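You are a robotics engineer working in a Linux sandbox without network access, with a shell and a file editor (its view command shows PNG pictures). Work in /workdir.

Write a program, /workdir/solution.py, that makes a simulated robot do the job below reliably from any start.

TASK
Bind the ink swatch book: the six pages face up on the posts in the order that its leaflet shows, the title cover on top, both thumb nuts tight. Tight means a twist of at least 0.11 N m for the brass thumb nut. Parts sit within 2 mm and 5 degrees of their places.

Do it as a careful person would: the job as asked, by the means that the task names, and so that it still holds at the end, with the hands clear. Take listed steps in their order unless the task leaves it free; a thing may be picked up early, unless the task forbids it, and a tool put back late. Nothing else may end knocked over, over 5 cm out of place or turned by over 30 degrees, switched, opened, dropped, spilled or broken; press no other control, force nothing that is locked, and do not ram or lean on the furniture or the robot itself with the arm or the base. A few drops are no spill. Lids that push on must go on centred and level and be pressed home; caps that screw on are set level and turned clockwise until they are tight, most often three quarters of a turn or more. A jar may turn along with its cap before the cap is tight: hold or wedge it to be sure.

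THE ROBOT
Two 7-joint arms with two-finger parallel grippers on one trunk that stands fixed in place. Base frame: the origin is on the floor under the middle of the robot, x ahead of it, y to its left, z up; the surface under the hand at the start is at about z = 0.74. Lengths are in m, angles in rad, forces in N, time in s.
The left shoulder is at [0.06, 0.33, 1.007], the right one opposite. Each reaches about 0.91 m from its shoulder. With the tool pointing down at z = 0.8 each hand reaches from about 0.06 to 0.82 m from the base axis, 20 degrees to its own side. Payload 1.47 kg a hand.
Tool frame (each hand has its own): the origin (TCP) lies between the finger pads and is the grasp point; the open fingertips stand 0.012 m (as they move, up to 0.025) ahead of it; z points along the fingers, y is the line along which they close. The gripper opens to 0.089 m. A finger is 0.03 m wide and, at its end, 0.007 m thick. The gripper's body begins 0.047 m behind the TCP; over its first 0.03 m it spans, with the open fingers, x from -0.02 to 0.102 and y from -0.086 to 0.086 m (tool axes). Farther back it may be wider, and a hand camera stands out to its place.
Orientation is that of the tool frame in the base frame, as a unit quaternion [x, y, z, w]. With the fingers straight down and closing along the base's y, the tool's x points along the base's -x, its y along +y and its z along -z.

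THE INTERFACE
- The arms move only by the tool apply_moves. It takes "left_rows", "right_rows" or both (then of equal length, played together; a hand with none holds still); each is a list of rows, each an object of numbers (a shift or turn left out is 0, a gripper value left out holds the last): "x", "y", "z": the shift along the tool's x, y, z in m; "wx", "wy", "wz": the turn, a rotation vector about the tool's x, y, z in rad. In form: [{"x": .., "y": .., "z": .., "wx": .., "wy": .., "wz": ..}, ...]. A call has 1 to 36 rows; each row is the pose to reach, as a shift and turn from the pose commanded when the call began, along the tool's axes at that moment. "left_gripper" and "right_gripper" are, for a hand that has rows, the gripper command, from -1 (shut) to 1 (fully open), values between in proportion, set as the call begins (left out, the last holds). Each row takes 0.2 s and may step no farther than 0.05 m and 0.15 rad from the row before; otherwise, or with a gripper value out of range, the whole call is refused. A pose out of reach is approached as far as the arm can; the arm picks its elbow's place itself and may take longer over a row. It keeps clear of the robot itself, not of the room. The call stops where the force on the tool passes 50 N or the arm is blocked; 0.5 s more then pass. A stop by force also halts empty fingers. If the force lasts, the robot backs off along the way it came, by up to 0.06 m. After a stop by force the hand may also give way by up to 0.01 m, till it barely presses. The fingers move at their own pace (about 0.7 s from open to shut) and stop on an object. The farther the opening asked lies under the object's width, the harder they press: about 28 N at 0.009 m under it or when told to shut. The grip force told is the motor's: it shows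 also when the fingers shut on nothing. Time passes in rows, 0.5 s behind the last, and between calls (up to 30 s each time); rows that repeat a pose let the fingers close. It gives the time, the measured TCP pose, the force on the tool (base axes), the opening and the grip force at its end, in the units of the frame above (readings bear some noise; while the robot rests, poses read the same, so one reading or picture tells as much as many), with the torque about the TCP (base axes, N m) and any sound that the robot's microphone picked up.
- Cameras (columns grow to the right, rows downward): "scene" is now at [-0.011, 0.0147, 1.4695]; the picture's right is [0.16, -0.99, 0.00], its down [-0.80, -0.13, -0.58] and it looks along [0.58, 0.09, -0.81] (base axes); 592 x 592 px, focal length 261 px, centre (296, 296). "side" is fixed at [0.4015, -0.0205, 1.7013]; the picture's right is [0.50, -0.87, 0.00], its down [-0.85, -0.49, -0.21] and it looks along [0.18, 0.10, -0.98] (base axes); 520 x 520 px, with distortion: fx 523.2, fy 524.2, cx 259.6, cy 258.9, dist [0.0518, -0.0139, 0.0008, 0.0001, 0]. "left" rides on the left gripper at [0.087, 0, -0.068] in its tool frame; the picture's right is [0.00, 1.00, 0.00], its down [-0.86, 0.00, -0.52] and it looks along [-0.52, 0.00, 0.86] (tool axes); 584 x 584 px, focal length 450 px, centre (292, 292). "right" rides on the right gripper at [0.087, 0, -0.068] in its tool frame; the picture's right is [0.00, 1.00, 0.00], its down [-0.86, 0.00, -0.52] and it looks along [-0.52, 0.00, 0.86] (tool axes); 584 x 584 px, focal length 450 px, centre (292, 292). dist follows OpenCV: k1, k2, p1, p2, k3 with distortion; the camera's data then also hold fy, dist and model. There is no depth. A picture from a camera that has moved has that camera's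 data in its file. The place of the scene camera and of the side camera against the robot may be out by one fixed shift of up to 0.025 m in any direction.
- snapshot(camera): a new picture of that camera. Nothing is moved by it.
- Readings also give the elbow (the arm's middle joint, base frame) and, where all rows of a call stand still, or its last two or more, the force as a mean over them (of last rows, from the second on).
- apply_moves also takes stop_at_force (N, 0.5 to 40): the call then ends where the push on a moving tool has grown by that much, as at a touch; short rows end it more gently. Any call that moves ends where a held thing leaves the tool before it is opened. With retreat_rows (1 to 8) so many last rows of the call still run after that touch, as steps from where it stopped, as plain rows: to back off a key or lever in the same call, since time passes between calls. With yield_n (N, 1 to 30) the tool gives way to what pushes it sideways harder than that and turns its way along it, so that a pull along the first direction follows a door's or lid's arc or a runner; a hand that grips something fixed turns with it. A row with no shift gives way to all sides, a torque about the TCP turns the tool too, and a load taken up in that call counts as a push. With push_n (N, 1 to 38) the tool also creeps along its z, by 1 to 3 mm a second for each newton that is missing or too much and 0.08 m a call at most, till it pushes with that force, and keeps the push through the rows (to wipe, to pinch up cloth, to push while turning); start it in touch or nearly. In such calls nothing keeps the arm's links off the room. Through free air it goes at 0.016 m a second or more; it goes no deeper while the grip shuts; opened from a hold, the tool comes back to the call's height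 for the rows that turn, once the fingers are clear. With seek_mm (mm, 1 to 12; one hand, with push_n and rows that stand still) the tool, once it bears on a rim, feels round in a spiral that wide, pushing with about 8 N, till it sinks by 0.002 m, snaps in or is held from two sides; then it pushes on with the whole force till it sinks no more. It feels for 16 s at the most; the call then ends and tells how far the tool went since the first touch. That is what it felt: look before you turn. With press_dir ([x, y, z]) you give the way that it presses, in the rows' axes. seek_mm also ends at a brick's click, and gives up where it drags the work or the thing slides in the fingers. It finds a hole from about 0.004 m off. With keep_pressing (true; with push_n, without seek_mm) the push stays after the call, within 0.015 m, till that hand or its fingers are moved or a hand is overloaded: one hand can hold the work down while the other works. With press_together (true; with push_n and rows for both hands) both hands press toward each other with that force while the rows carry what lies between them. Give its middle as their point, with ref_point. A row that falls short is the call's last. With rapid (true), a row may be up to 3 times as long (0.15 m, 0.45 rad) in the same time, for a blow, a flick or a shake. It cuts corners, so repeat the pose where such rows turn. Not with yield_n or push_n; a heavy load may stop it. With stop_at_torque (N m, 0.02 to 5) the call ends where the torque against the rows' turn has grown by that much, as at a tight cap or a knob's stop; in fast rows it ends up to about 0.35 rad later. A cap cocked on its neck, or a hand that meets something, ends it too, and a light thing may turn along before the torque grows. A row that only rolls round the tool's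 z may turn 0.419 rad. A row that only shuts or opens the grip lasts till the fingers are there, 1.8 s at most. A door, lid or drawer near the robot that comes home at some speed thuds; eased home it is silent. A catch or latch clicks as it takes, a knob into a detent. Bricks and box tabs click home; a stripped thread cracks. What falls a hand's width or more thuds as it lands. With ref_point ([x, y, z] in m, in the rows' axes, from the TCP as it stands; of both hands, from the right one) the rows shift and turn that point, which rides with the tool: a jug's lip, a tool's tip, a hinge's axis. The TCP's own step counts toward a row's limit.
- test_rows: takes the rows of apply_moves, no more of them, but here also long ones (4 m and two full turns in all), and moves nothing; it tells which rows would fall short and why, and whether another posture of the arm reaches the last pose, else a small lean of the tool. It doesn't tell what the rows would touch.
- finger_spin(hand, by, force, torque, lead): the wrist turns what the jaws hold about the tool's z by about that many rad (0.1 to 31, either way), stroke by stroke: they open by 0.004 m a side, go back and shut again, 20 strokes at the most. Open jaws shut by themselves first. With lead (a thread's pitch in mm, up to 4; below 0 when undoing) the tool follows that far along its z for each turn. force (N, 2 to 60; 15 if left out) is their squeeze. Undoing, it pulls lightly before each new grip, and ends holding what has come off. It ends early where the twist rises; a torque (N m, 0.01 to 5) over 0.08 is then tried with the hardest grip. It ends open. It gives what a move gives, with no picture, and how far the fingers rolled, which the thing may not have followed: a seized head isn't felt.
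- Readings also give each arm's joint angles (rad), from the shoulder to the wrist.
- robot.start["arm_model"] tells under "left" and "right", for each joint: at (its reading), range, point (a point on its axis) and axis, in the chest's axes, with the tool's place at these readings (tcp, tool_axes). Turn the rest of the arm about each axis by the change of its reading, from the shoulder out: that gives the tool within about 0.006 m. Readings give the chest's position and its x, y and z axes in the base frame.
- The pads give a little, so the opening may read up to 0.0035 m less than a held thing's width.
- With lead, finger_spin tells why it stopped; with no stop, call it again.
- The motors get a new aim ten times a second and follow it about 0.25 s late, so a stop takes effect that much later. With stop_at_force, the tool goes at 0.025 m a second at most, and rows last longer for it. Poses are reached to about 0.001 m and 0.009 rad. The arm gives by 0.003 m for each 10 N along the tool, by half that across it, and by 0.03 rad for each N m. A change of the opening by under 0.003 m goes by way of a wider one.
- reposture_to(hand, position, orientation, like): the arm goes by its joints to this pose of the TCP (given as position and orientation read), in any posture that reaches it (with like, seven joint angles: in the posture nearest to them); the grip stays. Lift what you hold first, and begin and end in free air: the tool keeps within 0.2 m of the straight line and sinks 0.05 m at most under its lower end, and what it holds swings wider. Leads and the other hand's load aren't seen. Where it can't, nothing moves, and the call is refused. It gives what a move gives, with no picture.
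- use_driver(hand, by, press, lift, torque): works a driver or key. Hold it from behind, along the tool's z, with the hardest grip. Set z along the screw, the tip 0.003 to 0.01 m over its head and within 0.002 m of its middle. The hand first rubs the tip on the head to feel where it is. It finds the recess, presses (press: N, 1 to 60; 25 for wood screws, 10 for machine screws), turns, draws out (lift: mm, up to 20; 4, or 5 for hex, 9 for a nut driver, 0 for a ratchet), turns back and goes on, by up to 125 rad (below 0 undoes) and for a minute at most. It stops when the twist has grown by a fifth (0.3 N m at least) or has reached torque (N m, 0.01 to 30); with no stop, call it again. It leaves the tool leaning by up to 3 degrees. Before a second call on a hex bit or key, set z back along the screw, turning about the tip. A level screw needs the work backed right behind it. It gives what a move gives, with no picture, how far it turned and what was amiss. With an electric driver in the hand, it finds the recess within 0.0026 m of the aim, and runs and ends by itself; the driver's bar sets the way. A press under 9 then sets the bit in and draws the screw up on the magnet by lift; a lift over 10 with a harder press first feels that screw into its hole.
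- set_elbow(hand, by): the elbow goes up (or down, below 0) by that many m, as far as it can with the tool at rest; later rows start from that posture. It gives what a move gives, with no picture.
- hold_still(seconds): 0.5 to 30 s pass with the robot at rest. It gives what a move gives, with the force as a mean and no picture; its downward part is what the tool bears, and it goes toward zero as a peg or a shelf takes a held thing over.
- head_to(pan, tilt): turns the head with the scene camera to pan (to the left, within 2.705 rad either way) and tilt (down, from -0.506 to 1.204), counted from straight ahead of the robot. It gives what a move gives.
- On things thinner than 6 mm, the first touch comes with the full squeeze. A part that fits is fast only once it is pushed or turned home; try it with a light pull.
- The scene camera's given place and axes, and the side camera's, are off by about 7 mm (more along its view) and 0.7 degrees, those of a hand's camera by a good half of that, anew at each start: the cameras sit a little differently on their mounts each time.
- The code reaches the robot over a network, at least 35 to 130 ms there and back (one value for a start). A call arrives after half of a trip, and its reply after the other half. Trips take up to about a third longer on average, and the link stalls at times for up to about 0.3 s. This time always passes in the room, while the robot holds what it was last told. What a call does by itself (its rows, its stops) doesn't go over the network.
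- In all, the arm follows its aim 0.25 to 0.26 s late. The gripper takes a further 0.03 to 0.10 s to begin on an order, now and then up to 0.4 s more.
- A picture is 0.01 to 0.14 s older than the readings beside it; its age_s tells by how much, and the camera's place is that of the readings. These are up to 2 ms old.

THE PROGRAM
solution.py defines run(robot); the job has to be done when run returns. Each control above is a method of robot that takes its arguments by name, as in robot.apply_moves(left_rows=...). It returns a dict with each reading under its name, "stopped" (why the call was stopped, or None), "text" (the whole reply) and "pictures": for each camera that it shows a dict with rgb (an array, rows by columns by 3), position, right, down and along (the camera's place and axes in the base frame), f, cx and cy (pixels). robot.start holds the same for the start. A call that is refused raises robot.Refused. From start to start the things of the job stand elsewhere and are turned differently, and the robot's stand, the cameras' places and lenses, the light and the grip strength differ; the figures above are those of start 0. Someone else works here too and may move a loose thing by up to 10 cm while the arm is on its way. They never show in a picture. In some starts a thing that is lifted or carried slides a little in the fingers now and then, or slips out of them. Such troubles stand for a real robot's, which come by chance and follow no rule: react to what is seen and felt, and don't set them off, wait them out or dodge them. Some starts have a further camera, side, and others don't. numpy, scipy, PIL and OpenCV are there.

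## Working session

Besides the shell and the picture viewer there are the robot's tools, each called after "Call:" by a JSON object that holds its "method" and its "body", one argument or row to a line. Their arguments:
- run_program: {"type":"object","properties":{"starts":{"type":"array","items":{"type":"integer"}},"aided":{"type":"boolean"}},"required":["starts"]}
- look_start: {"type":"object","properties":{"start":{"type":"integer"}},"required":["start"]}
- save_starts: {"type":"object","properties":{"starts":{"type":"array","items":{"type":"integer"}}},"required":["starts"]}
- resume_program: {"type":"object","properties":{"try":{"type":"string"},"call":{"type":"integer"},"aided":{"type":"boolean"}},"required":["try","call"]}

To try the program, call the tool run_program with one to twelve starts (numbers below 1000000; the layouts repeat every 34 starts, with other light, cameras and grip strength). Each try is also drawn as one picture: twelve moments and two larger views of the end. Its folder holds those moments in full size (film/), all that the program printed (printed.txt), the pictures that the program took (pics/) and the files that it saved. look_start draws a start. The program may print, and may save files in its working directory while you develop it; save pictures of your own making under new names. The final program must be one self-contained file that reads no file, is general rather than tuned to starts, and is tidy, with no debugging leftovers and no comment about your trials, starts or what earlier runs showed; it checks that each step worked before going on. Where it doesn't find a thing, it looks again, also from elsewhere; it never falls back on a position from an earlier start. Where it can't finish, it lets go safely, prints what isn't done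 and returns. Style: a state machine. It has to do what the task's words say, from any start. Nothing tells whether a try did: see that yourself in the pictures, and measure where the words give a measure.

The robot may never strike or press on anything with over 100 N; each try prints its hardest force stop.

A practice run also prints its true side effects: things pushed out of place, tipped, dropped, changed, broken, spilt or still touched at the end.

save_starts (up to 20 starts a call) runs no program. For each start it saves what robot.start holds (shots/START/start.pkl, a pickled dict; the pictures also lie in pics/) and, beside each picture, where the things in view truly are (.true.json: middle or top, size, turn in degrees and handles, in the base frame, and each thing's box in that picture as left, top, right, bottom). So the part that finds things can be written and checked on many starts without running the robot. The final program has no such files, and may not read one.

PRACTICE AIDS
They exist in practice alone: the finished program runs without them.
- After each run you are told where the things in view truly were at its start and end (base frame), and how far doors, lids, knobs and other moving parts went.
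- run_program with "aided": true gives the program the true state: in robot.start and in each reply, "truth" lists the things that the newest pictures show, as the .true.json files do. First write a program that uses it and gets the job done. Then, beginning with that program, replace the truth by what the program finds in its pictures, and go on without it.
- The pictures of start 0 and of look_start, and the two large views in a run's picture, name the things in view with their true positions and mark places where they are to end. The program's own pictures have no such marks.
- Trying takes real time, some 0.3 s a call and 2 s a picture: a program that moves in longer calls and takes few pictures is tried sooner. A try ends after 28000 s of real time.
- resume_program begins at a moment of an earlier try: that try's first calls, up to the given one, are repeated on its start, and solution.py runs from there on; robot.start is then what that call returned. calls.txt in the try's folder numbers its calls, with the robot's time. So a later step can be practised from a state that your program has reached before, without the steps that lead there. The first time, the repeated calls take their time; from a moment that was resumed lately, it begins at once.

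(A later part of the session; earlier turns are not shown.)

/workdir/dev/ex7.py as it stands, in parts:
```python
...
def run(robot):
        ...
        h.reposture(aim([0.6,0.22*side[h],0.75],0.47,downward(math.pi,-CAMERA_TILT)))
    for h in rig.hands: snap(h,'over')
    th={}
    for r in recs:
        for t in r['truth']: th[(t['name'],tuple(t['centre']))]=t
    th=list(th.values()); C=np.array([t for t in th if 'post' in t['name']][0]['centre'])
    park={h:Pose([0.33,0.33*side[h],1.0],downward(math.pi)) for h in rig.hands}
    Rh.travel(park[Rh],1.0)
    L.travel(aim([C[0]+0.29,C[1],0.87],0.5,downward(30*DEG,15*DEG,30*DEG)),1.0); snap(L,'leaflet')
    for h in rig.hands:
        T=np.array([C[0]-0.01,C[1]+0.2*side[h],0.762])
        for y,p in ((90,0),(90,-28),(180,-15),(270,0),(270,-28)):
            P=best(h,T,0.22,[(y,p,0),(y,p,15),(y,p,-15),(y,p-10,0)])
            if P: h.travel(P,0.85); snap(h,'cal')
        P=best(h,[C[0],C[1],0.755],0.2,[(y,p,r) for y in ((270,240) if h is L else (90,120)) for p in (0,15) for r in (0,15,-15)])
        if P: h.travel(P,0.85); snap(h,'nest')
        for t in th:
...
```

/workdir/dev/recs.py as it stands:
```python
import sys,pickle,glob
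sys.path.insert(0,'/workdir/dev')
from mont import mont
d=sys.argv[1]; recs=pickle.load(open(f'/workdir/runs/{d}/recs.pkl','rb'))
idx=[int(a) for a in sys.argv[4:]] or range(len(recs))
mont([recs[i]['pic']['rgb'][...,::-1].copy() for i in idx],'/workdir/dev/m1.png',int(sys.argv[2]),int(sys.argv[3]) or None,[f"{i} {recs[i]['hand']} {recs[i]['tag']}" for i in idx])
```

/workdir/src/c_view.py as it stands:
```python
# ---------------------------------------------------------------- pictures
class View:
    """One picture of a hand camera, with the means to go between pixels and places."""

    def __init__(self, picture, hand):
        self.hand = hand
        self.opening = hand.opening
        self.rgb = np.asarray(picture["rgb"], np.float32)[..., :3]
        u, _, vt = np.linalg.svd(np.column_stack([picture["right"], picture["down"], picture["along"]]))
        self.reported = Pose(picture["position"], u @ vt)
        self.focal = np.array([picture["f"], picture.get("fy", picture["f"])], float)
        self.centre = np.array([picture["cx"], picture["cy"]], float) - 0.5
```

View /workdir/dev/m1.png

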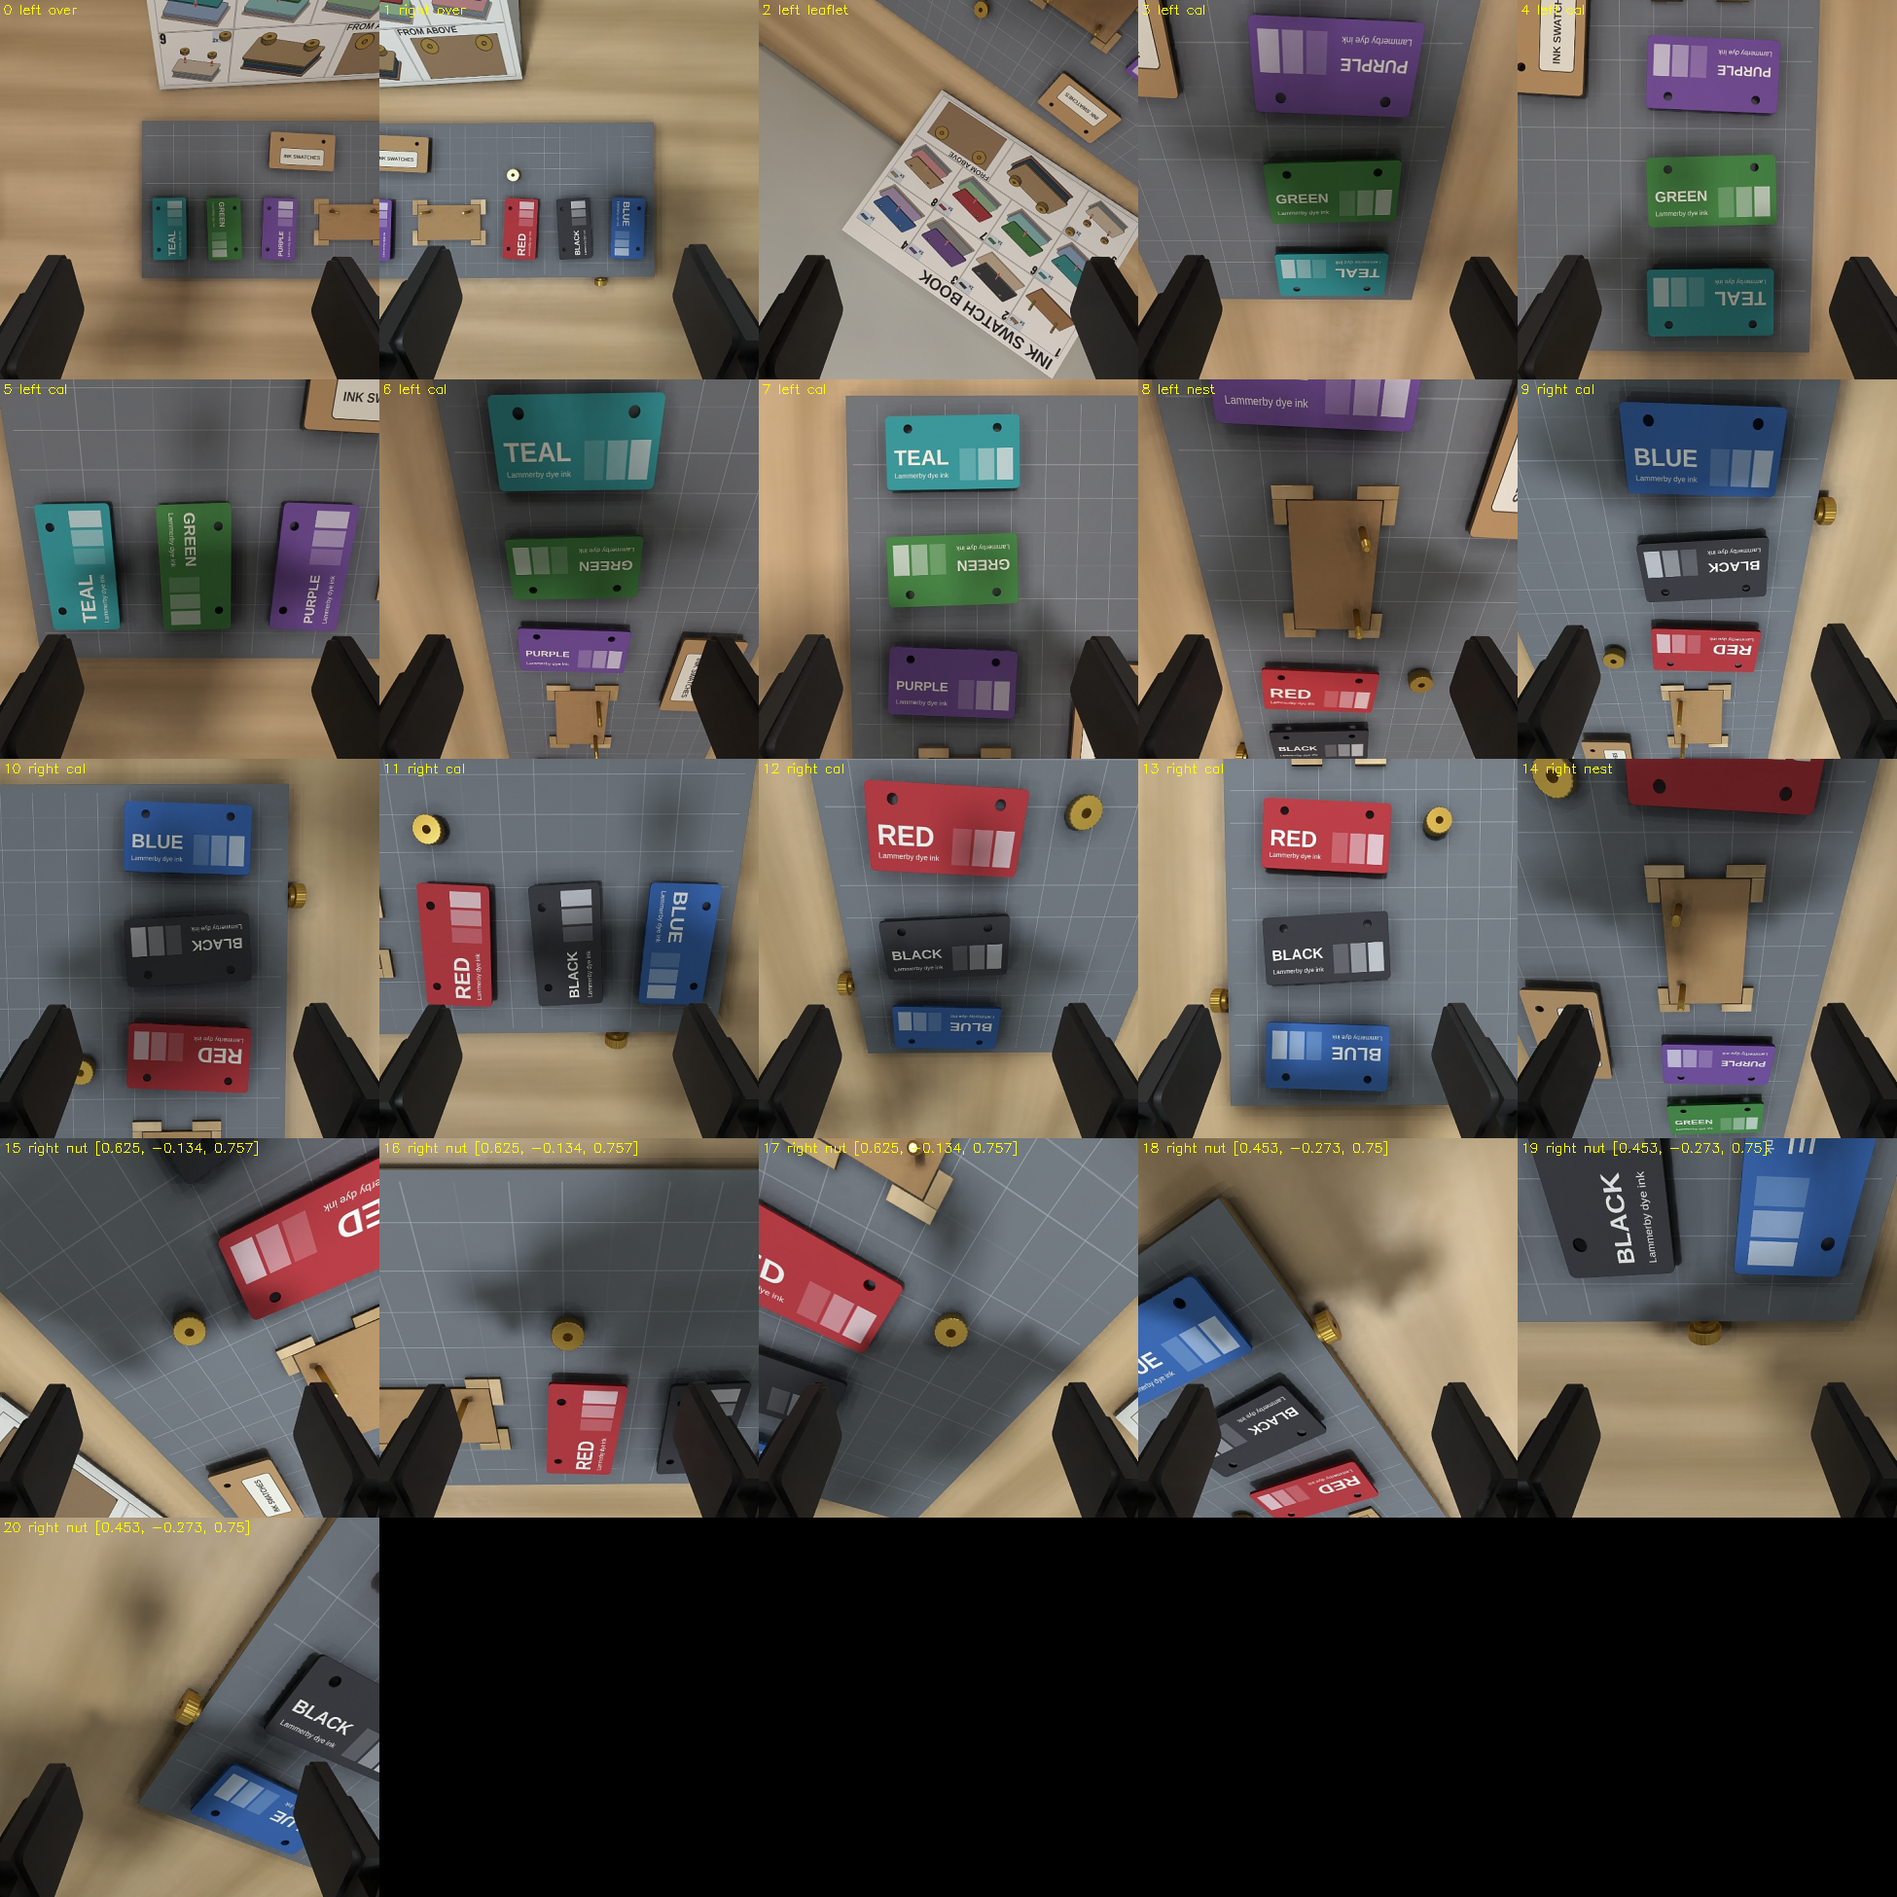

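```bash
cd /workdir; sed -i 's/aim(\[C\[0\]+0.29,C\[1\],0.87\],0.5,/aim([C[0]+0.32,C[1],0.93],0.58,/' dev/ex7.py; cat src/a_head.py src/b_arm.py src/c_view.py dev/ex7.py > solution.py; grep -n leaflet dev/ex7.py
```

```text
25:    L.travel(aim([C[0]+0.32,C[1],0.93],0.58,downward(30*DEG,15*DEG,30*DEG)),1.0); snap(L,'leaflet')
```

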